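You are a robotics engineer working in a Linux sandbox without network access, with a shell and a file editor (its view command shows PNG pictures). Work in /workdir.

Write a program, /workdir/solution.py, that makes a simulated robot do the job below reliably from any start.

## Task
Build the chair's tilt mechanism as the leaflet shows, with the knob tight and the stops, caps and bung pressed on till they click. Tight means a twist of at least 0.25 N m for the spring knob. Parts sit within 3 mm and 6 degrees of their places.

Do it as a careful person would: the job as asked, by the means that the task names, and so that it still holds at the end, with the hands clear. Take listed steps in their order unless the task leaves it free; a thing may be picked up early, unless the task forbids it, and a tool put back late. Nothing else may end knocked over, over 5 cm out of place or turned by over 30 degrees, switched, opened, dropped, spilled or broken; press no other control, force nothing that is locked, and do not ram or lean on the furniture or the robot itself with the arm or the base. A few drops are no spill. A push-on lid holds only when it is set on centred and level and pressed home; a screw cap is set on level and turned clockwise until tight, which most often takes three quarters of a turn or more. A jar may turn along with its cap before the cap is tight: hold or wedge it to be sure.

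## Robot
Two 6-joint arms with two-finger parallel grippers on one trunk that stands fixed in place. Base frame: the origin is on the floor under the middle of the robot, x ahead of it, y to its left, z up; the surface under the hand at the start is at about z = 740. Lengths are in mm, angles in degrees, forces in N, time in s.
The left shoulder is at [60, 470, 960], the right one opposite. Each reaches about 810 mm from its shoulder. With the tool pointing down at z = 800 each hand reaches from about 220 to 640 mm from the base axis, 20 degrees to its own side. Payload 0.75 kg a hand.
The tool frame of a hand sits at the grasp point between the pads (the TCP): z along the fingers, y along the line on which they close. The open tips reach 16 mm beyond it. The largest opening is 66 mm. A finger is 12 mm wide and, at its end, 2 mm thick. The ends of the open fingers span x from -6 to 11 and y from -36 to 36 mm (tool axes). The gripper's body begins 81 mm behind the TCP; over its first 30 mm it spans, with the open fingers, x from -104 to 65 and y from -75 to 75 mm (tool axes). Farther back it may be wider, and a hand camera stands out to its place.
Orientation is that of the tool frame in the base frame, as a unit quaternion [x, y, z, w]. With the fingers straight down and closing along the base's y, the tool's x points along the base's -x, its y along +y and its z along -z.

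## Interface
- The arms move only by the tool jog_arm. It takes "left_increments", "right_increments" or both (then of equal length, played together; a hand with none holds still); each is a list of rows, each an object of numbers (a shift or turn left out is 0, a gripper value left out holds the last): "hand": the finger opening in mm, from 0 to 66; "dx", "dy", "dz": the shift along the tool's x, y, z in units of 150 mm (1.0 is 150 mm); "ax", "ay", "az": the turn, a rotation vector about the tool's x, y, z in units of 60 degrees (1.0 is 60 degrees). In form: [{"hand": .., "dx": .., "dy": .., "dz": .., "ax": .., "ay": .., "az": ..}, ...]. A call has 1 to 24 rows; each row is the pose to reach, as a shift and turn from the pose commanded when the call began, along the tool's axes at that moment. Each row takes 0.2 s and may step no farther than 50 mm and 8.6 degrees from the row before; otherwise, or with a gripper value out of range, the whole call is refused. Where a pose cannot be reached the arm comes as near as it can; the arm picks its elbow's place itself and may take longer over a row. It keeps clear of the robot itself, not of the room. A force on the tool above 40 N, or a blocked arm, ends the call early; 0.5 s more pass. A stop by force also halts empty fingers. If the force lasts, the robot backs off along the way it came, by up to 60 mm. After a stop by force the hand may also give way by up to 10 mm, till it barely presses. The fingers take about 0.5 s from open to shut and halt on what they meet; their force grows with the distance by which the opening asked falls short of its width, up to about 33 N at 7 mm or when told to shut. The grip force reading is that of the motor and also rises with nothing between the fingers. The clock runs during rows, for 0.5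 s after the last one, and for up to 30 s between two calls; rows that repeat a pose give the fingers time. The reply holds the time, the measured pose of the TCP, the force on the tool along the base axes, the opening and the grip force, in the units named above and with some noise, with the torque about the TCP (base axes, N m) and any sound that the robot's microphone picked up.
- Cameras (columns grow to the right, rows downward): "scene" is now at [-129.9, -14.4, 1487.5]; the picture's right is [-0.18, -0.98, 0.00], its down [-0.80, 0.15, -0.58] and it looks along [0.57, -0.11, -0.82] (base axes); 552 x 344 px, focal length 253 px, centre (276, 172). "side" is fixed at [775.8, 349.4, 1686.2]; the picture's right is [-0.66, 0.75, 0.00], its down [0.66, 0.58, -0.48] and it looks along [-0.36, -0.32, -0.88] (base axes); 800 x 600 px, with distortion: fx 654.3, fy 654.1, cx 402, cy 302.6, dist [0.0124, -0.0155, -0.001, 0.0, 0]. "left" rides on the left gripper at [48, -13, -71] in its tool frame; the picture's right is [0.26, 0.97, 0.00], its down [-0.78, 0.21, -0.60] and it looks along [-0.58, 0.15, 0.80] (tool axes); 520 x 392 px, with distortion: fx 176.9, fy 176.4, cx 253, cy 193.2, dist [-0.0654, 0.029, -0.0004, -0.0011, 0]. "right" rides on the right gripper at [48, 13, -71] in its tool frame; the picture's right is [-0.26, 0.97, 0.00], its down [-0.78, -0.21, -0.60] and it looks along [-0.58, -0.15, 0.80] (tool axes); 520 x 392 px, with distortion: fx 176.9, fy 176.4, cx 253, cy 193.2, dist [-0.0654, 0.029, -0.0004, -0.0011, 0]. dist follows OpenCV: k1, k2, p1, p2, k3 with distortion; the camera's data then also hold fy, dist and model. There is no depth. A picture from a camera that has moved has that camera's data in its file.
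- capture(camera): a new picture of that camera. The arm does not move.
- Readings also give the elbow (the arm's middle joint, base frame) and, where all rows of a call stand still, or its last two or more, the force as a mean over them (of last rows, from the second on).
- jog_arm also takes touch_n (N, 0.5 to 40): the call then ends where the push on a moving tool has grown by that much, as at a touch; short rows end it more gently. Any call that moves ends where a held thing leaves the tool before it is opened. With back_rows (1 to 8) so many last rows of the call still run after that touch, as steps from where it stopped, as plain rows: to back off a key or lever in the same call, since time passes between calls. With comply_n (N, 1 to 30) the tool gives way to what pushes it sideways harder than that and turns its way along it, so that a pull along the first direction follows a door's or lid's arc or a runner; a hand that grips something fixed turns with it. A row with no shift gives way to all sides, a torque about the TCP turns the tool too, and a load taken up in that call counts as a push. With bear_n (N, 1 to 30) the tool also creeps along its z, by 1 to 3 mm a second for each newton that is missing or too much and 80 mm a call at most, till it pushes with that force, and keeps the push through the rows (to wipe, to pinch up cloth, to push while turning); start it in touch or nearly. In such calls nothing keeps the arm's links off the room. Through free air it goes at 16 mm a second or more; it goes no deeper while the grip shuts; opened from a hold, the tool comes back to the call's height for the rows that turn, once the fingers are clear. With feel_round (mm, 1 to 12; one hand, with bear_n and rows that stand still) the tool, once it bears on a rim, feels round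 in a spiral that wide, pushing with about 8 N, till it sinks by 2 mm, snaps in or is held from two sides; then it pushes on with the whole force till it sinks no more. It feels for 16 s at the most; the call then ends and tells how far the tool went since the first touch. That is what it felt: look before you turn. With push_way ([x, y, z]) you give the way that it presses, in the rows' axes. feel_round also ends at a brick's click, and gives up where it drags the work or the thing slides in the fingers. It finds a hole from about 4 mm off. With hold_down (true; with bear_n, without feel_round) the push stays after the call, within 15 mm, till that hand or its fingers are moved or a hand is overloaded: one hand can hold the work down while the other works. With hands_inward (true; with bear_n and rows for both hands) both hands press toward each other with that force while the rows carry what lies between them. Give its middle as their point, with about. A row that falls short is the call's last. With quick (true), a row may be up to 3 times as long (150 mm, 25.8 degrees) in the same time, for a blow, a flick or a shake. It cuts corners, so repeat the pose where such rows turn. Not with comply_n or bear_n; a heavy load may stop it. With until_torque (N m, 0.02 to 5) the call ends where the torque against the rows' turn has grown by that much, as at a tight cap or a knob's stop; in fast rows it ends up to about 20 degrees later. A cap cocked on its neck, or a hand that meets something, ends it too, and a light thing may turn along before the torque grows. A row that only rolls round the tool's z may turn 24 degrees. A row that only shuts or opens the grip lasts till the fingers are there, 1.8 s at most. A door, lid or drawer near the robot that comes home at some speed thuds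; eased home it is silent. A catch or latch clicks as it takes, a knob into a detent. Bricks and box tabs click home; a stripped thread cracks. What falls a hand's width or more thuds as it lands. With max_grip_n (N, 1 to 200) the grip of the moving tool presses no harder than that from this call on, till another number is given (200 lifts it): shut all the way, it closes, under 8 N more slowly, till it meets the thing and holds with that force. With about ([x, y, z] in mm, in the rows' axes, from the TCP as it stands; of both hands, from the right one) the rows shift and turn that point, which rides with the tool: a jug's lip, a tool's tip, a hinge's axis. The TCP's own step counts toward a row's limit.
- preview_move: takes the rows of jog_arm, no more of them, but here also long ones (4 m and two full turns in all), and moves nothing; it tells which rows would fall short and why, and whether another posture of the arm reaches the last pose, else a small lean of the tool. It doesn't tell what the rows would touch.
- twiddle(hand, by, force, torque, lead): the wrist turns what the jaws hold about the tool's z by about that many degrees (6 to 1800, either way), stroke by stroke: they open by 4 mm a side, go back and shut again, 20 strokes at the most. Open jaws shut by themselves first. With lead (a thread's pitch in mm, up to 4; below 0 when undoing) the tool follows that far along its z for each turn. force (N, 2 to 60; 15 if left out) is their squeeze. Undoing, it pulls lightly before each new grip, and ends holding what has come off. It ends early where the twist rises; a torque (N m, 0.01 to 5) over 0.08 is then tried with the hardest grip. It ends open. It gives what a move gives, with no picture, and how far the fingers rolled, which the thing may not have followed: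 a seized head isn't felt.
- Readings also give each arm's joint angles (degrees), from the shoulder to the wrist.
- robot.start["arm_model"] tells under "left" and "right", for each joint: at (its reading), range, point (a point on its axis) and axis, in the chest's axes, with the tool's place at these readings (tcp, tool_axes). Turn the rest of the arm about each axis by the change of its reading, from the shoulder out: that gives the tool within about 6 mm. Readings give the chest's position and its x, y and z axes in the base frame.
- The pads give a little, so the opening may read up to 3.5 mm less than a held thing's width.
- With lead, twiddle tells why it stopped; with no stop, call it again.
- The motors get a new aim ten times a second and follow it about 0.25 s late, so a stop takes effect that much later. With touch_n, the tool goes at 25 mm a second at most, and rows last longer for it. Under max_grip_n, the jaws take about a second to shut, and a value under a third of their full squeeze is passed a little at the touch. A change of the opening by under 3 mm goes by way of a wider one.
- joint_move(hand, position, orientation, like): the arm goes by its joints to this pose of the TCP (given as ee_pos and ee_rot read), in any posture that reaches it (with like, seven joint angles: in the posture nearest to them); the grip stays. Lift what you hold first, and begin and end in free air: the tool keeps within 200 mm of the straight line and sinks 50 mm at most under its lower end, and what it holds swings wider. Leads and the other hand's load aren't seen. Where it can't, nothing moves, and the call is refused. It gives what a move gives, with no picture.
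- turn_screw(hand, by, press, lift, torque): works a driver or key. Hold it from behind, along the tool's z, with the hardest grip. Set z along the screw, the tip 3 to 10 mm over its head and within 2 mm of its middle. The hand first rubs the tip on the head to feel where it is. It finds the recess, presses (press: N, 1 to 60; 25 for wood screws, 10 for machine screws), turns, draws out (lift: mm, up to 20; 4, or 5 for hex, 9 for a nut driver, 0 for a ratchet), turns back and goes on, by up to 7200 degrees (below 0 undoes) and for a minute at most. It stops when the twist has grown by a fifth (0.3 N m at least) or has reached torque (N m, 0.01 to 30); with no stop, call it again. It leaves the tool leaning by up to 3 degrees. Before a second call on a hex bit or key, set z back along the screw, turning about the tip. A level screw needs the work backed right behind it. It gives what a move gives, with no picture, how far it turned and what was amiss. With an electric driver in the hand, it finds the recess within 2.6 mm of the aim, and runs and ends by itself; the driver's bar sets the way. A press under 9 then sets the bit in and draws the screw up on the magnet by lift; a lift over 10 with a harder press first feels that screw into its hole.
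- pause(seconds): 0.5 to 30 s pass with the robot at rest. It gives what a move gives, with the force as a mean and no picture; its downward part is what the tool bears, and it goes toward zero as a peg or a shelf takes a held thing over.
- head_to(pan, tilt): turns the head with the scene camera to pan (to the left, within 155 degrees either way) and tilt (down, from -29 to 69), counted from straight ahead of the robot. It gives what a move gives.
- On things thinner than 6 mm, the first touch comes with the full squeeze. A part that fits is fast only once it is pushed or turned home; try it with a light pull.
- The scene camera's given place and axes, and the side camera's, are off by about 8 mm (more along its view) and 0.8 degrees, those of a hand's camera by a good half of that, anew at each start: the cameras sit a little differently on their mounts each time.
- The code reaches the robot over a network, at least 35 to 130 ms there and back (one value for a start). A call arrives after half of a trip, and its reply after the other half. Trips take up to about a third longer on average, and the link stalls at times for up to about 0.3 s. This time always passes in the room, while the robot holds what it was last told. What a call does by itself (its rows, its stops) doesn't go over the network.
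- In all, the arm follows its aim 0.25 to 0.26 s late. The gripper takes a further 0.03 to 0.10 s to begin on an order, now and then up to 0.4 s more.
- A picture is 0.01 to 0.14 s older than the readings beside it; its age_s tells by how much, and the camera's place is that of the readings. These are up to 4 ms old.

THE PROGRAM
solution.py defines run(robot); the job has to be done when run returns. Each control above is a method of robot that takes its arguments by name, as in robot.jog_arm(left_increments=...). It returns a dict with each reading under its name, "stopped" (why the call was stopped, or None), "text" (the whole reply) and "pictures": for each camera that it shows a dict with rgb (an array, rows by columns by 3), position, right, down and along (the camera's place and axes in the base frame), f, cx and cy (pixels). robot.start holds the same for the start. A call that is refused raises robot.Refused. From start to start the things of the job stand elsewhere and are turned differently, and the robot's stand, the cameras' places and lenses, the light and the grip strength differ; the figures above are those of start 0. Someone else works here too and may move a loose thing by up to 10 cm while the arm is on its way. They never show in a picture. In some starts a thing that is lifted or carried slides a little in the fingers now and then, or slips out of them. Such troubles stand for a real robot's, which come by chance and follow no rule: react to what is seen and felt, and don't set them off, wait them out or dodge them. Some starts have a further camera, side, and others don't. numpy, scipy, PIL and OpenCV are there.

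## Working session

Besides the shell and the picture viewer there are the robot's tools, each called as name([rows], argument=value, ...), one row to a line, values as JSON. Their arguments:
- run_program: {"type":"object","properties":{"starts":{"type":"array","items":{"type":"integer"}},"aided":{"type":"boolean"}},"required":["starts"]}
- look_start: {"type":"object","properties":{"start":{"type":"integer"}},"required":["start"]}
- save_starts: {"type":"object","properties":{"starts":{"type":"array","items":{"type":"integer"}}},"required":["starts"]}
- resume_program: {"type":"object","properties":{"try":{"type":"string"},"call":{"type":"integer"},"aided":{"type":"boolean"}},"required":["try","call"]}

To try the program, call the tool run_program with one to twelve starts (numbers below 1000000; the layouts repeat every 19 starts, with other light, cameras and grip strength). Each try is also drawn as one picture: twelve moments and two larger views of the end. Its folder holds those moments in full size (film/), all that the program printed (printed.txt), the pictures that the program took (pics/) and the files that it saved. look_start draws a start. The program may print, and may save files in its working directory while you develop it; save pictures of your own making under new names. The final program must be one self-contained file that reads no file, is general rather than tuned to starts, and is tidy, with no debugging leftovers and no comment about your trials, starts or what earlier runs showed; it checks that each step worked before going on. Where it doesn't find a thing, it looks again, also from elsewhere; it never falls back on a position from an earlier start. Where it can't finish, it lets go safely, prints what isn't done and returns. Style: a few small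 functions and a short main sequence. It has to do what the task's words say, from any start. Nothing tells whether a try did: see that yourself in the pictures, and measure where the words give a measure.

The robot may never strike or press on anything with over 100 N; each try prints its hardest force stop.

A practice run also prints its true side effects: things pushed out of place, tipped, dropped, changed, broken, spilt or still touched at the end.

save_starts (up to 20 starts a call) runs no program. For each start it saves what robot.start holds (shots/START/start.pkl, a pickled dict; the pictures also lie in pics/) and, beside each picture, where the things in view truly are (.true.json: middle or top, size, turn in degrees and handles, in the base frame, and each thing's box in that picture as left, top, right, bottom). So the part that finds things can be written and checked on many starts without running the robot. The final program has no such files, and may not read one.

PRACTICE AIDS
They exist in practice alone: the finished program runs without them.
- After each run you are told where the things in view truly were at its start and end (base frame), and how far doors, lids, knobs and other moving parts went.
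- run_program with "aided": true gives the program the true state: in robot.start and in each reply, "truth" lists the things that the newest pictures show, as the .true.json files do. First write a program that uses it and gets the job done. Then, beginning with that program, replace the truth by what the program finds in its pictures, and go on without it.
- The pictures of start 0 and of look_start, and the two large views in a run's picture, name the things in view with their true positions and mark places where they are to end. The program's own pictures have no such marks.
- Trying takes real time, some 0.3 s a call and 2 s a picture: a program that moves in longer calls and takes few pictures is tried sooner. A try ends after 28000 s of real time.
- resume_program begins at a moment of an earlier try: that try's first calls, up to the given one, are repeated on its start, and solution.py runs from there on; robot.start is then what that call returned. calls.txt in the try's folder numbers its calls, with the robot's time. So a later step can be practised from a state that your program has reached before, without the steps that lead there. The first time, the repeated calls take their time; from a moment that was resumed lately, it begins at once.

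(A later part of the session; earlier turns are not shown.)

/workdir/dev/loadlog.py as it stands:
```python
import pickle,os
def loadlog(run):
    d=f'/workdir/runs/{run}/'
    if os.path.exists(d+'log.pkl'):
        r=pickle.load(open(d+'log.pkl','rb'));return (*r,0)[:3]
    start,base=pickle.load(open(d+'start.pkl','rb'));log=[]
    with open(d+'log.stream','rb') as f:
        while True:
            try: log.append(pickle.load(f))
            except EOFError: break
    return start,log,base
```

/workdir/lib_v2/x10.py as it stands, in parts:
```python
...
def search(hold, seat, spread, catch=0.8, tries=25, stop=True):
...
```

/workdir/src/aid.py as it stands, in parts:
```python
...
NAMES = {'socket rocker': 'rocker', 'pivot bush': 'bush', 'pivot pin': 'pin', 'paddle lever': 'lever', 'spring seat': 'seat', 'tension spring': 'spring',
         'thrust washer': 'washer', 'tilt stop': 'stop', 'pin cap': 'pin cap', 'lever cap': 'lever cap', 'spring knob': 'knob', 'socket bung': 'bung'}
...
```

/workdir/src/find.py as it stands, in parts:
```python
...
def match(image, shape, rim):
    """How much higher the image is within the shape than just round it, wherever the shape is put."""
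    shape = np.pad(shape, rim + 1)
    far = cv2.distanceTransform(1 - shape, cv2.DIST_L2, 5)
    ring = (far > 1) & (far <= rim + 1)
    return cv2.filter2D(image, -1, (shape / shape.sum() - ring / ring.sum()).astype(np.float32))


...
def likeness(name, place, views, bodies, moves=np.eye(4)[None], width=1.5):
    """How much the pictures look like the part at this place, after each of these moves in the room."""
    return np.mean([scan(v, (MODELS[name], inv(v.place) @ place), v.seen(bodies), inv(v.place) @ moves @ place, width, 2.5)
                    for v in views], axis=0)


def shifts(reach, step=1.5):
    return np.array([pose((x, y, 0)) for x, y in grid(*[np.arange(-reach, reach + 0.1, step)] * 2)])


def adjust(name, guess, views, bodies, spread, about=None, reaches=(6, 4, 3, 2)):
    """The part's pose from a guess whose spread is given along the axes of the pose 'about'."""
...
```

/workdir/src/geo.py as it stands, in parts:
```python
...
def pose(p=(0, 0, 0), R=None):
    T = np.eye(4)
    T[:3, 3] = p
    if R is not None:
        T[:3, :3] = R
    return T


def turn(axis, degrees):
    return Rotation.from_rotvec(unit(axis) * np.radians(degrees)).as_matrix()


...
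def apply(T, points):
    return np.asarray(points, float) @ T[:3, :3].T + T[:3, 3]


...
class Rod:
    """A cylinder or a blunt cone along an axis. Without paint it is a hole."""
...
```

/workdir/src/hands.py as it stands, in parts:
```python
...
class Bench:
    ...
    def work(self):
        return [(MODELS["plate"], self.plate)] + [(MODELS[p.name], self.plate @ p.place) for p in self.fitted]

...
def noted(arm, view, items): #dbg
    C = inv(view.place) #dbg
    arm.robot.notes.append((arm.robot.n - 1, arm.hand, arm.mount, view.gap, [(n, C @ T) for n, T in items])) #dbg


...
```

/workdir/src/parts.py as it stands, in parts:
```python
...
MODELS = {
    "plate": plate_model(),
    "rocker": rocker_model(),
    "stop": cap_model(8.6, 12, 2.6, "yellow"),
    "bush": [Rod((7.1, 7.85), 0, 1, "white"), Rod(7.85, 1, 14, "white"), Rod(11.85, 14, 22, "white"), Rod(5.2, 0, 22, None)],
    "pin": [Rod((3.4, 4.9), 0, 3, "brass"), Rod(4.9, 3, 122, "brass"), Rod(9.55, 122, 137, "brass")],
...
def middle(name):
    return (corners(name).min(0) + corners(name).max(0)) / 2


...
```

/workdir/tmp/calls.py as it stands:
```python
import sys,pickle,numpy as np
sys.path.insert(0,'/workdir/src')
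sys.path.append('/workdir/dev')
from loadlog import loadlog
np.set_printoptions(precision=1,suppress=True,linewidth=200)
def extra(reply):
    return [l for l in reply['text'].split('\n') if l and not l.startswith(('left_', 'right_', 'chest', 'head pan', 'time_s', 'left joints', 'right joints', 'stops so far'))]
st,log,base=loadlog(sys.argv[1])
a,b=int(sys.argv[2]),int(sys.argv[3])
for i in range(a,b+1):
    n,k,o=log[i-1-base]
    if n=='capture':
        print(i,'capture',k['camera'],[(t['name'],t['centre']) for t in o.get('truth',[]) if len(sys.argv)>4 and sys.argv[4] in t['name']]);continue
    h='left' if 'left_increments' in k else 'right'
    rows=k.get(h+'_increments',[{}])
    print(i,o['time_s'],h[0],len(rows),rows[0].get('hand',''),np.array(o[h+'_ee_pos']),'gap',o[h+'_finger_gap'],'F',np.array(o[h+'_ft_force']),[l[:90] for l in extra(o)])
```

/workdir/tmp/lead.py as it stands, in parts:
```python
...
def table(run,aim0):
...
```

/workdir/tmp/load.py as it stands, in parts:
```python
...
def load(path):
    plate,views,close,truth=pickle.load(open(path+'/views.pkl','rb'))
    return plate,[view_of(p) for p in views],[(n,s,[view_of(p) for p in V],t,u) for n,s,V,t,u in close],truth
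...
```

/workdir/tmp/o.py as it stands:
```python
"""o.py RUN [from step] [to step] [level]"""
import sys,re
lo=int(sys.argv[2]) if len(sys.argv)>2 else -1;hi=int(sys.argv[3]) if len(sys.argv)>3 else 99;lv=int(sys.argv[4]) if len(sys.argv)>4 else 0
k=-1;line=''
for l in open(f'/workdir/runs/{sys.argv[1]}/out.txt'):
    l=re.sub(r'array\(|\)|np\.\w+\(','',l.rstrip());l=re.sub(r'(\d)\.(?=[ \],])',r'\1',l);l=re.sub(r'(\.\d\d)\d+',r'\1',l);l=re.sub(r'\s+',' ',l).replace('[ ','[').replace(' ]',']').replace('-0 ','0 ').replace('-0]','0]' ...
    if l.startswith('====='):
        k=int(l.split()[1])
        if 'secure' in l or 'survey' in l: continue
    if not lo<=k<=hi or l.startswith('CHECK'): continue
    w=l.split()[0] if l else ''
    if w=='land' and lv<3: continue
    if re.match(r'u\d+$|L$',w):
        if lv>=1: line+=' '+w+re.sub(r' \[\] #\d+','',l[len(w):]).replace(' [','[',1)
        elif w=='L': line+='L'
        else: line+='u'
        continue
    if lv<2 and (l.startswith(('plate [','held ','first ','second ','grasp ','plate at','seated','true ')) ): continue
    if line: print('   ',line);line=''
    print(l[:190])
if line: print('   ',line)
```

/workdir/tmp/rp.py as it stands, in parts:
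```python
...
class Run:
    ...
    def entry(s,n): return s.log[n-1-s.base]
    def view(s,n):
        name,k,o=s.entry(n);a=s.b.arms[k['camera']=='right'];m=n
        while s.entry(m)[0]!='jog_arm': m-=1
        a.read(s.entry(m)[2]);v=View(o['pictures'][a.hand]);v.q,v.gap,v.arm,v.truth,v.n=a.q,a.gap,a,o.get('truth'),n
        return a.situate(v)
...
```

View /workdir/tmp/a.png

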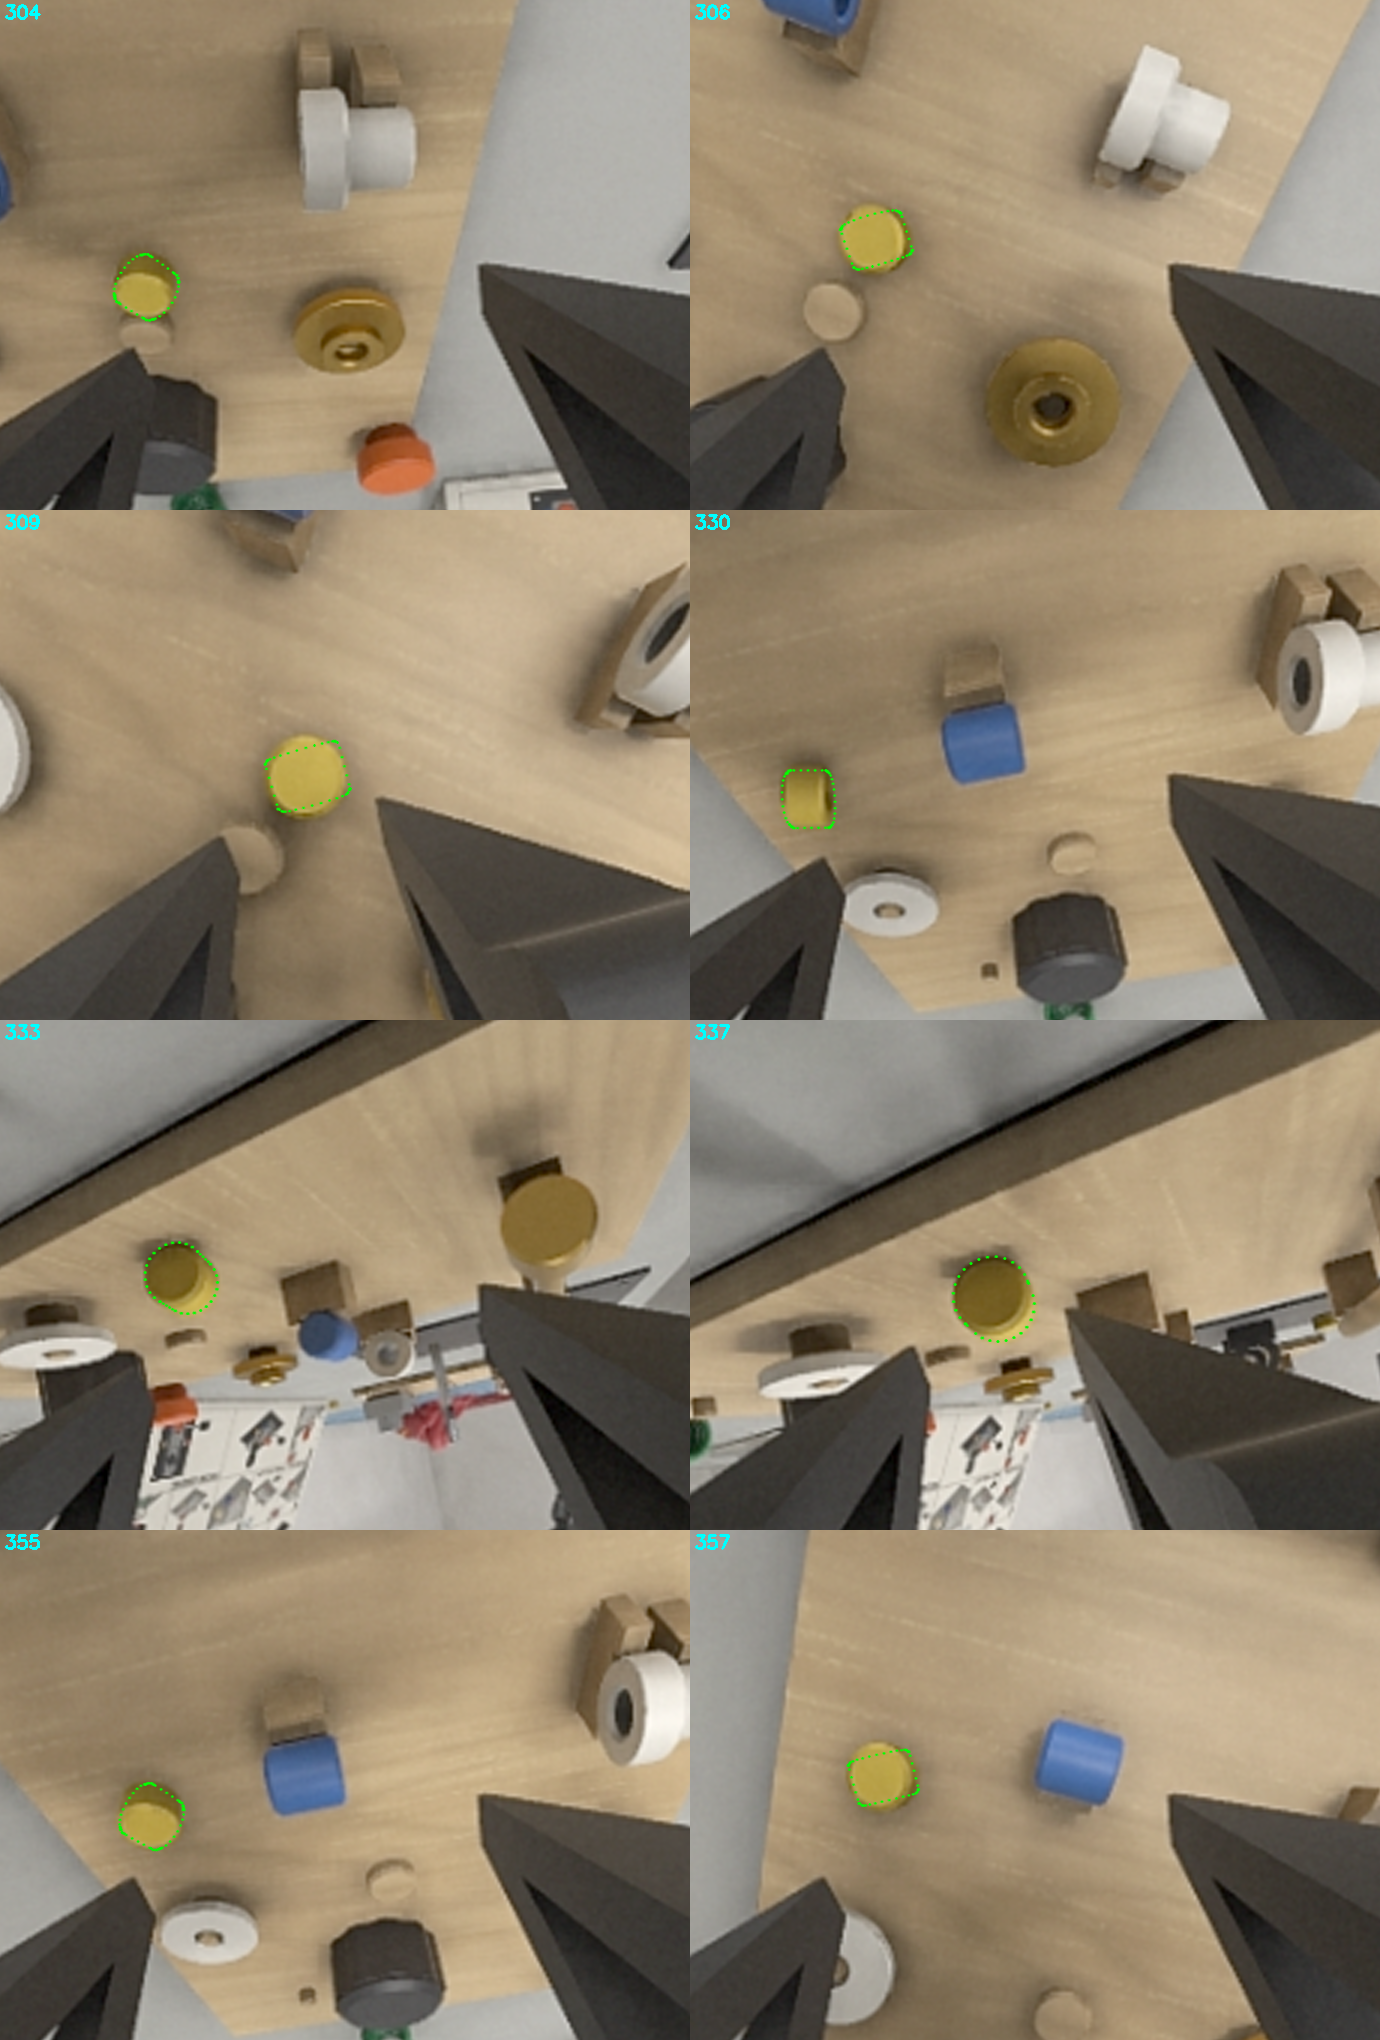

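```bash
cd /workdir; python tmp/o.py 044_start61 0 0 2 | cut -c1-1500 | head -34; python show.py 044_start61 59-341
```

```text
===== 0 fit_part #59
plate at [362.1 -169.9] -173
drag right [38.2, -10.0, 13.0, -90.0, 0.0] [-82 111.1 0] 8.4
plate [0.1 1.4 0.3 0.5 0 0] 288 297
plate [0.2 -0.5 0.5 0.6 0.1 -0.4] 193 229
plate at [275.2 -57.7] -174
spin right -186 270 165.09
plate [-11.5 -3.6 1.3 -0.4 -0.1 7.6] 38 336
plate [-24.2 -12.8 0 0.5 0.3 0.3] 96 338
plate [-62.3 -12.8 0.2 0.3 0.4 0.2] 345 365
plate at [281.4 -121] -174
drag right [-38.2, -10.0, 13.0, -90.0, 0.0] [-1.3 62 0] 8.4
plate [-9.6 -1.1 0.4 0.4 0.3 0.5] 279 298
plate [-0.4 -0.5 0.7 0.5 0.1 -0.3] 254 278
plate at [281.8 -69.9] -174
spin right -186 270 167.01
plate [-0.1 -0.6 0.4 0.3 0.3 -0.1] 297 325
plate [-5.7 -3.6 0.8 -0.3 0.4 2.6] 289 294
plate at [298.5 -65.1] -5
inspect stop left (0, -20, 75 [466.4 26 748.2] 0.83 ([465.5, 26.2, 740.2, 0 , -0.1, 0], 0.25
true [-0.5 -1.8 0.2] tilt 0 0
plans stop [('right', 9.4, ('left', 6.7]
take stop left 6.7 [465.5 26.2 746.2] [-6 1.6 18.3 175 -23 23]
first [-0.5 0.9 -0.1] [-0.5 0.9 -0.1 0.3 0 0] [78 78] [0.8]
second [0.1 -0.4 1.2 0.1 0.1 0] [154 156] [0.8]
true [-0.9 -1.3 1.3] tilt 0 0
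grasp [-1 1.3 -0.3 -0.1 -0.1 0] 17.0
plate [-0.2 -1.3 0.8 -0.4 0.5 0.1] 233 235
held [0.7 0 0.2 0 0 0] [45 47] [0.9]
inhand [1 -0.4 1.4] 1 1
     L[5.8 2.1 28.9] ['left hand out of reach, approached as far as the arm can: ro'] #133
plate [0.7 0.2 0.1 -0.4 0.5 -0.1] 159 160
held [1.1 0 0.7 0 -0.2 0] [39 53] [1]
inhand [0.6 0.9 1.2] 1 1
62r 73r 75r 77r 88r 90r 103r 108l 110l* 113l* 118l* 126l* 134l* 309l 311l* 314l* 316l* 325l* 332l* 341l*
```

```bash
cd /workdir; python tmp/o.py 044_start74 0 3 0 | cut -c1-200 | tail -42; grep -n "TROUBLE\|=====" runs/044_start74/out.txt | head -20 | cut -c1-100
```

```text
laying 1 right [526.6 -289.2 760.6] None
laying 1 right [481.6 -319.2 760.6] None
laying 1 right [526.6 -349.2 760.6] None
laying 2 left [346.6 104.2 748.6] 5.3
laying 2 left [406.6 74.2 748.6] 6.3
laying 2 left [526.6 -105.8 748.6] None
laying 2 right [526.6 -300.8 760.6] None
laying 2 right [481.6 -330.8 760.6] None
laying 2 right [526.6 -360.8 760.6] None
take stop left 40.3 [660.9 338.8 749.2] [9.7 0 1 0 -70 0]
inspect stop left (0, -20, 75 [406.6 79.1 747.4] 0.79 ([407.2, 80.9, 740.8, -0.3, -0.2, 0], 0.25
plans stop [('right', 10.0, ('left', 12.6]
take stop right 10.0 [407.2 81 746.8] [-6.1 -6.1 16.3 -151.2 -62.6 -40.5]
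inhand [0.6 -0.1 -0.5] 0 1
    L
inhand [0.2 -0.4 0.1] 1 0
    Luuuuuuuu
inhand [0 -0.3 -0.1] 1 0
seen [0.4 0.3 -0.1] [] #352
    Lu
sounds ['snap']
TRUE stop [-0.5 0.3 0] yaw 14.0 tilt 0 plate [356.0, -57.0] -84.0
===== 3 fit_part #365
plans rocker [None, ('left', 1.1]
take rocker left 1.1 [569.3 313.1 788.4] [-5.9 -107 45.9 175.7 0 39]
inhand [0.9 -1.8 1.5] 2 2
    L
inhand [1.8 -2.8 2] 1 1
    LuuuuuuLuuuuuuuLuuuuuuuLuuuuuuuuLuuuuuuuuLuuuuuuuuuLuuuuLuuuuuuuuuLuuuuuuuuuLuuuuuuuuLuuuuuuuLuuuuuuuuuLuuuuuuuLuuuuuuuuuLuuuuuuuuuLuuuuu
TROUBLE the rocker does not go in #555
===== 3 fit_part #555
recover rocker 35.9 [403.6 -52.4 829.3]
inspect rocker left (0, -20, 125 [495.1 138.2 766.3] 0.51 ([534.9, 142.1, 742.9, 0.2, -0.8, -84.9], 0
plans rocker [None, ('left', 1.2]
take rocker left 1.2 [495.8 138.8 767.5] [-5.9 -107 45.9 175.7 0 39]
inhand [1.2 -2.1 2.1] 1 1
    L
inhand [1.3 -2.4 2] 1 1
    Luuuuuuuuuuuuuuuuuu
inhand [0.5 -1.1 2] 0 1
seen [0 -2.1 1.3] [] #611
TRUE rocker [-0.4 -0.9 0] yaw 0.0 tilt 0 plate [356.0, -57.0] -84.0
1:===== -1 survey #0
20:===== 0 fit_part #60
32:TROUBLE the right arm was stopped: stopped in row 1 (right hand): the force on the tool passed it
34:===== 0 fit_part #98
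114:===== 0 secure #216
129:===== 1 fit_part #231
161:===== 1 secure #264
177:===== 2 fit_part #280
238:===== 2 secure #352
251:===== 3 fit_part #365
451:TROUBLE the rocker does not go in #555
453:===== 3 fit_part #555
501:===== 3 secure #611
506:===== 4 fit_part #615
549:===== 4 secure #660
554:===== 5 fit_part #664
592:===== 5 secure #707
595:===== 6 fit_part #707
654:===== 6 secure #768
657:===== 7 fit_part #768
```

```bash
cd /workdir; sed -n '/===== 0 fit_part #59/,/TROUBLE/p' runs/044_start61/out.txt | sed -n '32,75p' | cut -c1-170; python - <<'E'
import sys;sys.path.insert(0,'src');sys.path.append('dev')
from loadlog import loadlog
st,log,b=loadlog('044_start61')
for n in (126,127,128,129,130,131,132,133,135,136,137):
    o=log[n-1][2]
    print(n,o.get('left_joint angles'),o.get('left_ee_pos'),[l for l in o['text'].split('\n') if 'reach' in l])
E
python tmp/o.py 044_start74 0 0 2 | head -14 | cut -c1-200; python tmp/calls.py 044_start74 84 99 | cut -c1-200
```

```text
  land [ 1.4 -1.3 24.3]
  land [ 1.3 -1.4 24.3]
  land [ 6.3 -0.7 14.8]
     L [ 5.8  2.1 28.9] ['left hand out of reach, approached as far as the arm can: ro'] #133
   plate [ 0.7  0.2  0.1 -0.4  0.5 -0.1] 159 160
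   held [ 1.1 -0.   0.7 -0.  -0.2 -0. ] [39 53] [1.]
   inhand [0.6 0.9 1.2] 1 1
  land [8.4 1.9 7.4]
  land [8.2 0.3 9.5]
  land [8.1 0.1 9.7]
  land [ 8.1 -0.   9.8]
     L [ 7.2  3.5 20.3] ['left hand out of reach, approached as far as the arm can: ro'] #138
     u0 [ 7.3  3.5 20.7] [] #139
     u2 [ 7.   4.4 21.2] [] #140
     u4 [ 7.1  4.4 21.2] [] #141
     u4 [ 7.3  3.5 22.2] [] #142
     u5 [ 7.1  3.7 24.6] [] #143
     u6 [ 6.5  4.5 24.6] [] #144
  land [ 9.4 -5.7 17.7]
  land [ 8.9 -5.7 17.7]
  land [ 8.9 -5.7 17.7]
  land [ 8.9 -5.7 17.8]
     L [ 9.5 -2.  28.4] ['left hand out of reach, approached as far as the arm can: ro'] #148
     u0 [ 6.7 -4.5 34.4] [] #149
     u2 [ 4.3 -3.2 35.8] [] #150
     u4 [ 4.6 -4.5 36.5] [] #151
     u4 [ 5.3 -5.9 37.6] [] #152
     u5 [ 3.6 -4.9 39.4] [] #153
     u6 [ 2.5 -5.5 40.3] [] #154
  land [ 1.5 -7.6 29.8]
  land [ 1.4 -8.2 29.9]
  land [ 1.4 -8.3 29.9]
  land [ 1.3 -8.4 29.9]
     L [ 2.8 -6.9 40.5] ['left hand out of reach, approached as far as the arm can: ro'] #158
     u0 [ 1.9 -8.9 43.3] [] #159
     u2 [ 0.5 -9.  44.8] [] #160
     u4 [ 0.1 -9.2 44.5] [] #161
     u4 [  1.9 -11.1  45.3] [] #162
     u5 [  1.6 -10.8  44.5] [] #163
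     u5 [  1.  -10.6  44.3] [] #164
  land [ -1.7 -12.1  33.6]
  land [ -1.7 -12.2  33.6]
  land [ -1.7 -12.2  33.5]
  land [ -1.7 -12.2  33.5]
126 None None []
127 [75.0, 34.9, 0.0, 77.4, -9.3, 57.8, -141.2] [224.6, -37.6, 863.5] []
128 [75.3, 34.9, 0.0, 76.8, -9.3, 58.5, -141.4] [222.3, -39.6, 866.7] []
129 [75.3, 40.8, 0.0, 79.6, -10.8, 49.8, -139.2] [222.8, -40.3, 801.8] ["left hand out of reach, approached as far as the arm can: row 3 (row 3: the arm would meet the robot's body; short by 19.0 mm and 0.0 degrees)"]
130 [75.4, 40.8, 0.0, 79.7, -10.8, 49.7, -139.2] [223.1, -40.3, 801.3] ["left hand out of reach, approached as far as the arm can: row 1 (row 1: the arm would meet the robot's body; short by 18.0 mm and 0.0 degrees)"]
131 [75.4, 40.9, 0.0, 79.7, -10.9, 49.6, -139.1] [223.2, -40.6, 800.8] ["left hand out of reach, approached as far as the arm can: row 1 (row 1: the arm would meet the robot's body; short by 13.0 mm and 1.0 degrees)"]
132 [75.4, 40.9, 0.0, 79.7, -10.9, 49.6, -139.1] [223.1, -40.7, 800.8] ["left hand out of reach, approached as far as the arm can: row 1 (row 1: the arm would meet the robot's body; short by 12.0 mm and 1.0 degrees)"]
133 [74.6, 41.8, 0.0, 79.9, -10.4, 48.0, -138.9] [228.1, -40.0, 791.3] ["left hand out of reach, approached as far as the arm can: row 3 (row 3: the arm would meet the robot's body; short by 6.0 mm and 1.0 degrees)"]
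135 [74.5, 42.9, 0.0, 80.5, -11.1, 46.6, -138.5] [230.0, -37.7, 780.1] ["left hand out of reach, approached as far as the arm can: row 4 (row 4: the arm would meet the robot's body; short by 15.0 mm and 1.0 degrees)"]
136 [74.5, 42.8, 0.0, 80.1, -11.0, 46.9, -138.5] [229.8, -39.3, 782.1] ["left hand out of reach, approached as far as the arm can: row 3 (row 3: the arm would meet the robot's body; short by 7.0 mm and 1.0 degrees)"]
137 [74.5, 42.8, 0.0, 80.1, -11.0, 46.9, -138.5] [229.7, -39.5, 782.3] ["left hand out of reach, approached as far as the arm can: row 1 (row 1: the arm would meet the robot's body; short by 4.0 mm and 0.0 degrees)"]
===== 0 fit_part #60
plate at [477.6 -88.2] -180
drag right [-38.2, -10.0, 13.0, -90.0, 0.0] [-132.6 38.2 0] 8.4
plate [0.1 1.6 0.8 0.7 0.2 0.1] 286 302
plate [0 -0.8 1.1 0.6 0.2 -0.5] 224 231
plate at [342 -49.3] -179
spin right -191 90 195.06
plate [0.9 -2.2 0.6 0.3 -0.5 0.1] 280 312
plate [-16.4 -8.6 0.4 -0.3 -0.2 7] 251 262
plate at [346.6 -33.9] -39
spin right -51 270 34.05
plate [-1.4 1.9 0.7 -0.2 0.6 -0.1] 262 280
TROUBLE the right arm was stopped: stopped in row 1 (right hand: the force on the tool passed its limit at 40 N (the readings are from after the stop; the commanded pose is now the measured 
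===== 0 fit_part #98
84 161.0 r 9  [356.3 -43.  767.9] gap 65.9 F [7.3 5.9 4.2] []
85 163.4 r 9  [355.4 -43.2 770.5] gap 65.9 F [5.2 4.3 6.8] []
86 165.9 r 9  [352.  -43.2 769.7] gap 65.9 F [3.1 1.6 8.7] []
87 167.3 r 4  [351.  -47.9 762. ] gap 65.9 F [-5.2 -6.5  3.3] []
88 168.4 r 1 36.0 [360.1 -52.  762.4] gap 36.7 F [-1.4 -4.9  2.3] []
89 171.6 r 13  [358.2 -52.3 861.2] gap 35.9 F [-0.1 -1.2 -4.9] []
90 capture right []
91 176.5 r 20 36.0 [343.9 -40.8 911.6] gap 35.9 F [-3.9 -4.7  0.3] []
92 180.4 r 16 36.0 [333.7 -30.3 863.3] gap 35.9 F [0.9 1.3 3.1] []
93 capture right []
94 181.9 r 3  [337.5 -29.4 808.7] gap 35.9 F [0.7 1.5 2. ] []
95 182.9 r 2  [336.2 -31.2 808. ] gap 35.9 F [-1.7 -3.7  0.9] []
96 184.0 r 2  [335.7 -30.  809.9] gap 35.9 F [-3.2 -4.9 -1.3] []
97 185.8 r 6  [339.7 -25.4 781.4] gap 34.7 F [ -7.2 -13.4  21.3] []
98 186.7 r 1 66.0 [334.3 -25.8 774.2] gap 65.9 F [-0.2  0.2 -2. ] ['stopped in row 1 (right hand): the force on the tool passed its limit at 40 N (the reading']
99 189.2 r 9 36.0 [337.8 -30.4 870.7] gap 36.3 F [0.5 1.6 2.8] []
```

```bash
cd /workdir; sed -n '251,450p' runs/044_start74/out.txt | grep -v land | python -c "
import sys,re
line=''
for l in sys.stdin:
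    l=re.sub(r'\s+',' ',l).strip().replace('[ ','[').replace(' [] ',' ')
    if l.startswith('u'): last=l;continue
    if l.startswith('L'):
        try: print(line,'->',last)
        except: pass
        line=l
    else: print(l[:150])
"; python show.py 044_start74 365-400
```

```text
===== 3 fit_part #365
plate at [357.9 -61.5] -5
plans rocker [None, ('left', 1.1)]
take rocker left 1.1 [569.3 313.1 788.4] [-5.9 -107. 45.9 175.7 0. 39. ]
first [-1.2 1.8 -0. ] [0.3 0.3 -0. -0.4 1.4 0.9] [392 510] [0.7]
second [0.4 0.2 -0.5 -0. 0.6 -0.2] [850 1076] [0.7]
true [3.5 -6.9 2.9] tilt 0 0
grasp [0.7 0.3 1.1 -0. 0.1 0.1] 35.5
plate [-2.1 -0.3 -0.8 -0.2 0.2 0.3] 140 140
held [0.2 0. 0.2 0.3 0.2 0.1] [343 422] [0.7]
inhand [0.9 -1.8 1.5] 2 2
plate [-0.1 0.3 -0.6 -0.3 0.2 -0.1] 140 140
held [0.2 0.1 0.2 0.3 -0. 0.2] [350 421] [0.7]
inhand [1.8 -2.8 2. ] 1 1
L [0.1 -0.5 78.1] #391 -> u6 [2.4 -0.5 76.4] #397
L [-1.1 -1.7 76.8] #401 -> u5 [2.7 -0.4 74.5] #408
L [-1.9 0.8 78.2] #411 -> u5 [2.1 0.5 74.5] #418
L [-3. 0.9 78.2] #419 -> u6 [0.4 -0.1 73.3] #427
L [-2.1 0.8 77.5] #428 -> u5 [1.9 -0.2 74.8] #436
L [-1.6 0.3 78.5] #438 -> u6 [1.1 0.9 76. ] #447
L [-2.2 0.2 77.7] #449 -> u6 [-1.3 0.5 75.5] #453
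L [-2.1 -0.1 80. ] #454 -> u5 [-1. 1.2 75.6] #463
L [-2.3 -0.9 77.7] #467 -> u5 [6.1 0.2 71. ] #476
L [-2.9 1.1 78.3] #480 -> u6 [-0.8 1.5 75.6] #488
L [-1.3 -0.7 77.6] #492 -> u5 [4.5 2.6 74.7] #499
L [-3.7 -0.8 77.8] #503 -> u6 [0.7 0. 72.1] #512
L [-3.5 0.2 77.8] #516 -> u6 [-3.4 -0.1 73.9] #523
L [-2. 0.2 78.5] #527 -> u6 [1.8 2.3 73.4] #536
L [-2.5 1.8 79.2] #540 -> u4 [0.7 2.3 72.8] #549
365r* 369l* 373l* 384l* 388l*
```

```bash
cd /workdir; cat > tmp/stats.py <<'E'
import sys,re,glob,numpy as np
np.set_printoptions(precision=1,suppress=True,linewidth=200)
def vec(l): return np.array([float(x) for x in re.search(r'\[([^\]]*)\]',l).group(1).split()])
S={}
for f in sorted(sum([glob.glob(f'/workdir/runs/{r}_*/out.txt') for r in sys.argv[1:]],[])):
    k=None;rec=None
    for l in open(f):
        w=l.split()
        if not w: continue
        if w[0]=='=====':
            k=int(w[1]);rec=None
            if w[2]=='fit_part': rec=dict(run=f.split('/')[-2][9:],ih=[],L=0,u=0,seen=[],calls=int(w[3][1:]),arm='');S.setdefault(k,[]).append(rec)
        elif rec is None: continue
        elif w[0]=='take': rec['arm']=w[2][0]
        elif w[0]=='inhand': rec['ih'].append(vec(l))
        elif w[0]=='L': rec['L']+=1
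        elif re.match(r'u\d+$',w[0]): rec['u']+=1
        elif w[0]=='seen': rec['seen'].append(vec(l))
        elif w[0]=='CHECKPOINT': rec['calls']=int(w[1])-rec['calls']
for k,L in sorted(S.items()):
    L=[r for r in L if len(r['ih'])>1]
    if not L: continue
    I=np.array([r['ih'][1] for r in L]);print(k,'inhand mean',I.mean(0),'sd',I.std(0),'tries',' '.join('%d%s'%(r['L']-1,r['arm']) for r in L),'| u',' '.join(str(r['u']) for r in L),'| seen',np.round(np.mean([r['seen'][-1] for r in L if r['seen']] or [0],0),1))
E
python tmp/stats.py 044 043; grep -h -A0 "TRUE" runs/044*/out.txt | python -c "
import sys,re,numpy as np
np.set_printoptions(precision=1,suppress=True)
D={}
for l in sys.stdin:
    n=l.split('[')[0].strip();D.setdefault(n,[]).append([float(x) for x in re.search(r'\[([^\]]*)\]',l).group(1).split()])
for n,v in D.items(): print(n,len(v),np.median(v,0),np.abs(np.array(v)-np.median(v,0)).max(0))"; grep -h "sounds" runs/044*/out.txt | sort | uniq -c
```

```text
0 inhand mean [-0.2  0.2  0.5] sd [0.5 0.5 1. ] tries 1l 1l 1l 16l 1l 1l 1l 2l 1l 1l 1l 1l 1l | u 5 5 4 99 3 4 5 12 4 4 5 4 5 | seen [0.2 0.  0.5]
1 inhand mean [-0.2 -0.  -0.1] sd [1.  0.3 1. ] tries 1l 1l 1l 1l 1l 1r 1l 1l 1r 1l 1l | u 5 4 4 8 4 5 8 4 7 4 5 | seen [0.2 0.3 0.3]
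2 inhand mean [ 0.2 -0.1 -0.2] sd [0.6 0.2 1.2] tries 1r 1r 1r 1r 1l 1r 1r 1l 1r 1r 1r | u 6 5 5 6 4 5 6 7 9 8 4 | seen [-0.1  0.3  0.1]
3 inhand mean [ 0.5 -1.4  1.5] sd [0.8 0.8 0.5] tries 1l 2l 1l 1l 1l 1l 2l 5l 1l 16l 1l 1l | u 19 28 18 19 16 21 49 53 17 121 18 14 | seen [ 0.6 -0.8  1. ]
4 inhand mean [-0.2  0.3  0.7] sd [0.7 0.5 0.8] tries 2r 2r 1r 2r 1r 1r 3r 2r 1r 1r 2r | u 17 17 13 18 14 13 28 15 16 13 17 | seen [-0.   0.1  0.5]
5 inhand mean [-0.  -0.1  0.8] sd [0.5 0.8 1. ] tries 1l 5l 1l 1l 1l 1l 3l 2l 1l 1l 2l | u 11 36 10 13 12 13 21 17 14 11 20 | seen [-0.1 -0.1  0.7]
6 inhand mean [-0.3 -0.   0.5] sd [0.6 0.7 0.5] tries 1r 1r 1r 1r 1r 1r 1r 1r 1r 1r 1r | u 39 30 35 31 27 30 32 25 27 27 32 | seen [ 1.1 -0.4  0.5]
7 inhand mean [ 0.4 -0.1  0.6] sd [0.3 0.6 1.1] tries 1c 1c 1c 2c 1c 1c 1c 1c 1c 3c 1c | u 10 12 9 15 8 7 7 7 8 21 8 | seen [1.  0.5 0.9]
8 inhand mean [ 0.4  0.3 -0.6] sd [0.8 0.8 0.7] tries 1l 2l 1l 1l 1l 3l 1l 1l 1l 1l 1l | u 18 27 21 18 20 31 25 17 20 22 19 | seen [ 1.5  0.1 -0.7]
9 inhand mean [-0.5 -0.3 -0.9] sd [0.5 0.5 1.1] tries 1c 1c 1c 1c 1c 1c 1c 1c 1c 1c 1c | u 9 8 10 10 8 8 10 8 9 8 10 | seen [-0.4 -0.5  1.6]
10 inhand mean [-0.3 -0.1  1.5] sd [0.8 0.8 0.4] tries 1r 1r 1r 1r 1r 1r 1r 1r 1r 1r 1r | u 15 14 15 16 13 14 19 16 15 16 15 | seen [-0.1  0.1  1.5]
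11 inhand mean [ 0.2 -0.1  0.4] sd [0.5 0.4 0.7] tries 1r 1r 1r 1r 1r 1r 1r 1r 1r 1r | u 10 7 8 7 7 6 7 8 6 7 | seen [-0.   0.3  0.8]
12 inhand mean [ 0.2 -0.1  1. ] sd [0.6 0.5 0.5] tries 1r 1r 1r 1r 1r 1r 1r 1r 1r 1r | u 9 9 10 10 8 9 9 9 9 9 | seen [ 0.3 -0.1  2.2]
13 inhand mean [-0.1  0.9  1.2] sd [0.5 0.9 2.5] tries 1r 4r 4r 4r 4r 1r 1r 1r 1r 1r 1r | u 5 12 16 12 16 5 7 5 9 6 7 | seen 0.0
14 inhand mean [-0.   0.2 -1. ] sd [0.8 0.3 0.5] tries 1r 1r 1r 1r | u 7 5 9 6 | seen [ 0.6 -0.   0.2]
      4    sounds ['snap', 'pop', 'snap']
     56    sounds ['snap']Traceback (most recent call last):
  File "<string>", line 6, in <module>
    n=l.split('[')[0].strip();D.setdefault(n,[]).append([float(x) for x in re.search(r'\[([^\]]*)\]',l).group(1).split()])
                                                                           ^^^^^^^^^^^^^^^^^^^^^^^^^^^^^^^^^^
AttributeError: 'NoneType' object has no attribute 'group'
```

```bash
cd /workdir; cat > tmp/mkset.py <<'E'
import sys,re,glob;sys.path.insert(0,'/workdir/tmp')
from rp import *
items=[]
for d in sorted(sum([glob.glob(f'/workdir/runs/{r}*') for r in sys.argv[2:]],[])):
    run=d.split('/')[-1]
    if not glob.glob(d+'/state_*.pkl') or not glob.glob(d+'/notes.pkl'): continue
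    R=Run(run);noted={n[0]+1:n for n in R.notes}
    L=sorted(int(f.split('_')[-1][:-4]) for f in glob.glob(d+'/state_*.pkl'))
    lines=[l for l in open(d+'/out.txt') if l.startswith('inspect')]
    ns=[n for n in sorted(noted) if len(noted[n][4])==1 and R.entry(n-2)[0]=='capture' and n-2 not in noted and R.entry(n-1)[0]=='jog_arm']
    lines=[l for l in lines if not l.rstrip().endswith('False')]
    print(run,len(ns),len(lines))
    if len(ns)!=len(lines): continue
    for n,l in zip(ns,lines):
        name=noted[n][4][0][0];spot=np.array([float(x) for x in re.search(r'\) \[([^\]]*)\]',l).group(1).split()])
        st=max(k for k in L if k<n)
        class U(pickle.Unpickler):
            def persistent_load(_,k): return None if k=='robot' else R.start if k=='reply' else getattr(job,k)
        R.b=b=U(open(d+f'/state_{st}.pkl','rb')).load()[1]['bench']
        V=[R.view(n-2),R.view(n)]
        more=[m for m in sorted(noted) if m>n][:2]
        more=[R.view(m) for m in more if len(noted[m][4])==1 and noted[m][4][0][0]==name and m not in ns]
        T=[t for t in V[1].truth if NAMES.get(t['name'])==name]
        if not T: continue
        t=min(T,key=lambda t:np.linalg.norm(t['centre']-spot))
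        if np.linalg.norm(t['centre']-spot)>25: continue
        for v in V+more: v.arm=None;v.maps={}
        bodies=b.table.bodies+b.work()+[(MODELS[p.name],p.place) for p in b.loose if p.place is not None and p.name!=name]
        items.append(dict(run=run,n=n,name=name,spot=spot,views=V,more=more,table=b.table,bodies=bodies,truth=t))
pickle.dump(items,open(f'/workdir/tmp/{sys.argv[1]}.pkl','wb'));print(len(items))
E
python tmp/mkset.py set44 044_; ls -la tmp/set44.pkl; python - <<'E'
import sys,pickle,collections;sys.path.insert(0,'/workdir/src')
from job import *
I=pickle.load(open('/workdir/tmp/set44.pkl','rb'))
print(sorted(collections.Counter((i['name'],i['truth']['tilt']) for i in I).items()))
E
```

```text
044_start57 8 8
044_start58 7 7
044_start60 12 12
044_start61 7 7
044_start62 7 7
044_start65 20 20
044_start66 23 23
044_start71 7 7
044_start72 7 7
044_start73 10 10
044_start74 14 14
044_start75 10 10
129
-rw-r--r-- 1 agent agent 304936568 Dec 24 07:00 tmp/set44.pkl
[(('bung', 0), 4), (('bung', 63), 4), (('knob', 0), 12), (('knob', 12), 1), (('knob', 14), 1), (('knob', 15), 1), (('knob', 16), 2), (('knob', 19), 1), (('knob', 23), 1), (('knob', 29), 2), (('knob', 90), 5), (('knob', 180), 9), (('rocker', 0), 1), (('spring', 0), 12), (('spring', 90), 3), (('stop', 0), 56), (('stop', 90), 14)]
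```

```bash
cd /workdir; cat > tmp/knobfit.py <<'E'
import sys,pickle;sys.path.insert(0,'/workdir/src')
from job import *
I=[i for i in pickle.load(open('/workdir/tmp/set44.pkl','rb')) if i['name']=='knob' and i['truth']['tilt'] in(0,180)]
def model(r,h,r2,r3,H): return [Rod(r,0,h,'dark'),Rod((r2,r3),h,H,'dark')]
for p in ((23.6,28,22,19.5,32),(23.6,26,22,19.5,32),(23.6,29,22,20,32),(23.3,28,22,19.5,32),(23.9,28,22,19.5,32),(23.6,28,23.6,19.5,32),(23.6,27,23.6,20.5,32),(23.6,28,22,20,33),(23.6,28,22,19.5,31)):
    MODELS['knob']=model(*p);out=[];zs=[]
    for i in I:
        t=i['truth'];c=np.r_[i['spot'][:2],t['centre'][2]]
        T=pose(c,turn(X,t['tilt']))@pose(-middle('knob'));V=i['views']
        mv=shifts(12);T=mv[np.argmax(likeness('knob',T,V,i['bodies'],mv,2))]@T
        T=adjust('knob',T,V,i['bodies'],(4,4,4,2,2,2));g=adjust.last[1]
        out.append((g[0]/g[1],likeness('knob',T,V,i['bodies'])[0]));zs.append(apply(T,middle('knob'))[2]-c[2])
    print(p,100*np.mean(out,0),100*np.min(out,0),np.mean(zs).round(1),np.std(zs).round(1))
E
python tmp/knobfit.py
```

```text
(23.6, 28, 22, 19.5, 32) [84.6 80.2] [72.6 67.4] 2.2 0.9
(23.6, 26, 22, 19.5, 32) [85.1 80.2] [75.  65.6] 2.3 0.9
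(23.6, 29, 22, 20, 32) [81.  79.4] [65.6 67.1] 1.9 1.4
(23.3, 28, 22, 19.5, 32) [82.  78.9] [68.4 65.3] 2.3 1.1
(23.9, 28, 22, 19.5, 32) [85.6 80. ] [76.4 68.9] 2.1 0.9
(23.6, 28, 23.6, 19.5, 32) [84.7 79.8] [72.5 70.1] 2.1 1.0
(23.6, 27, 23.6, 20.5, 32) [84.8 79.2] [72.  69.2] 2.0 0.9
(23.6, 28, 22, 20, 33) [84.2 79.8] [73.  66.1] 2.0 0.9
(23.6, 28, 22, 19.5, 31) [84.9 80.2] [72.2 67.8] 2.2 1.3
```

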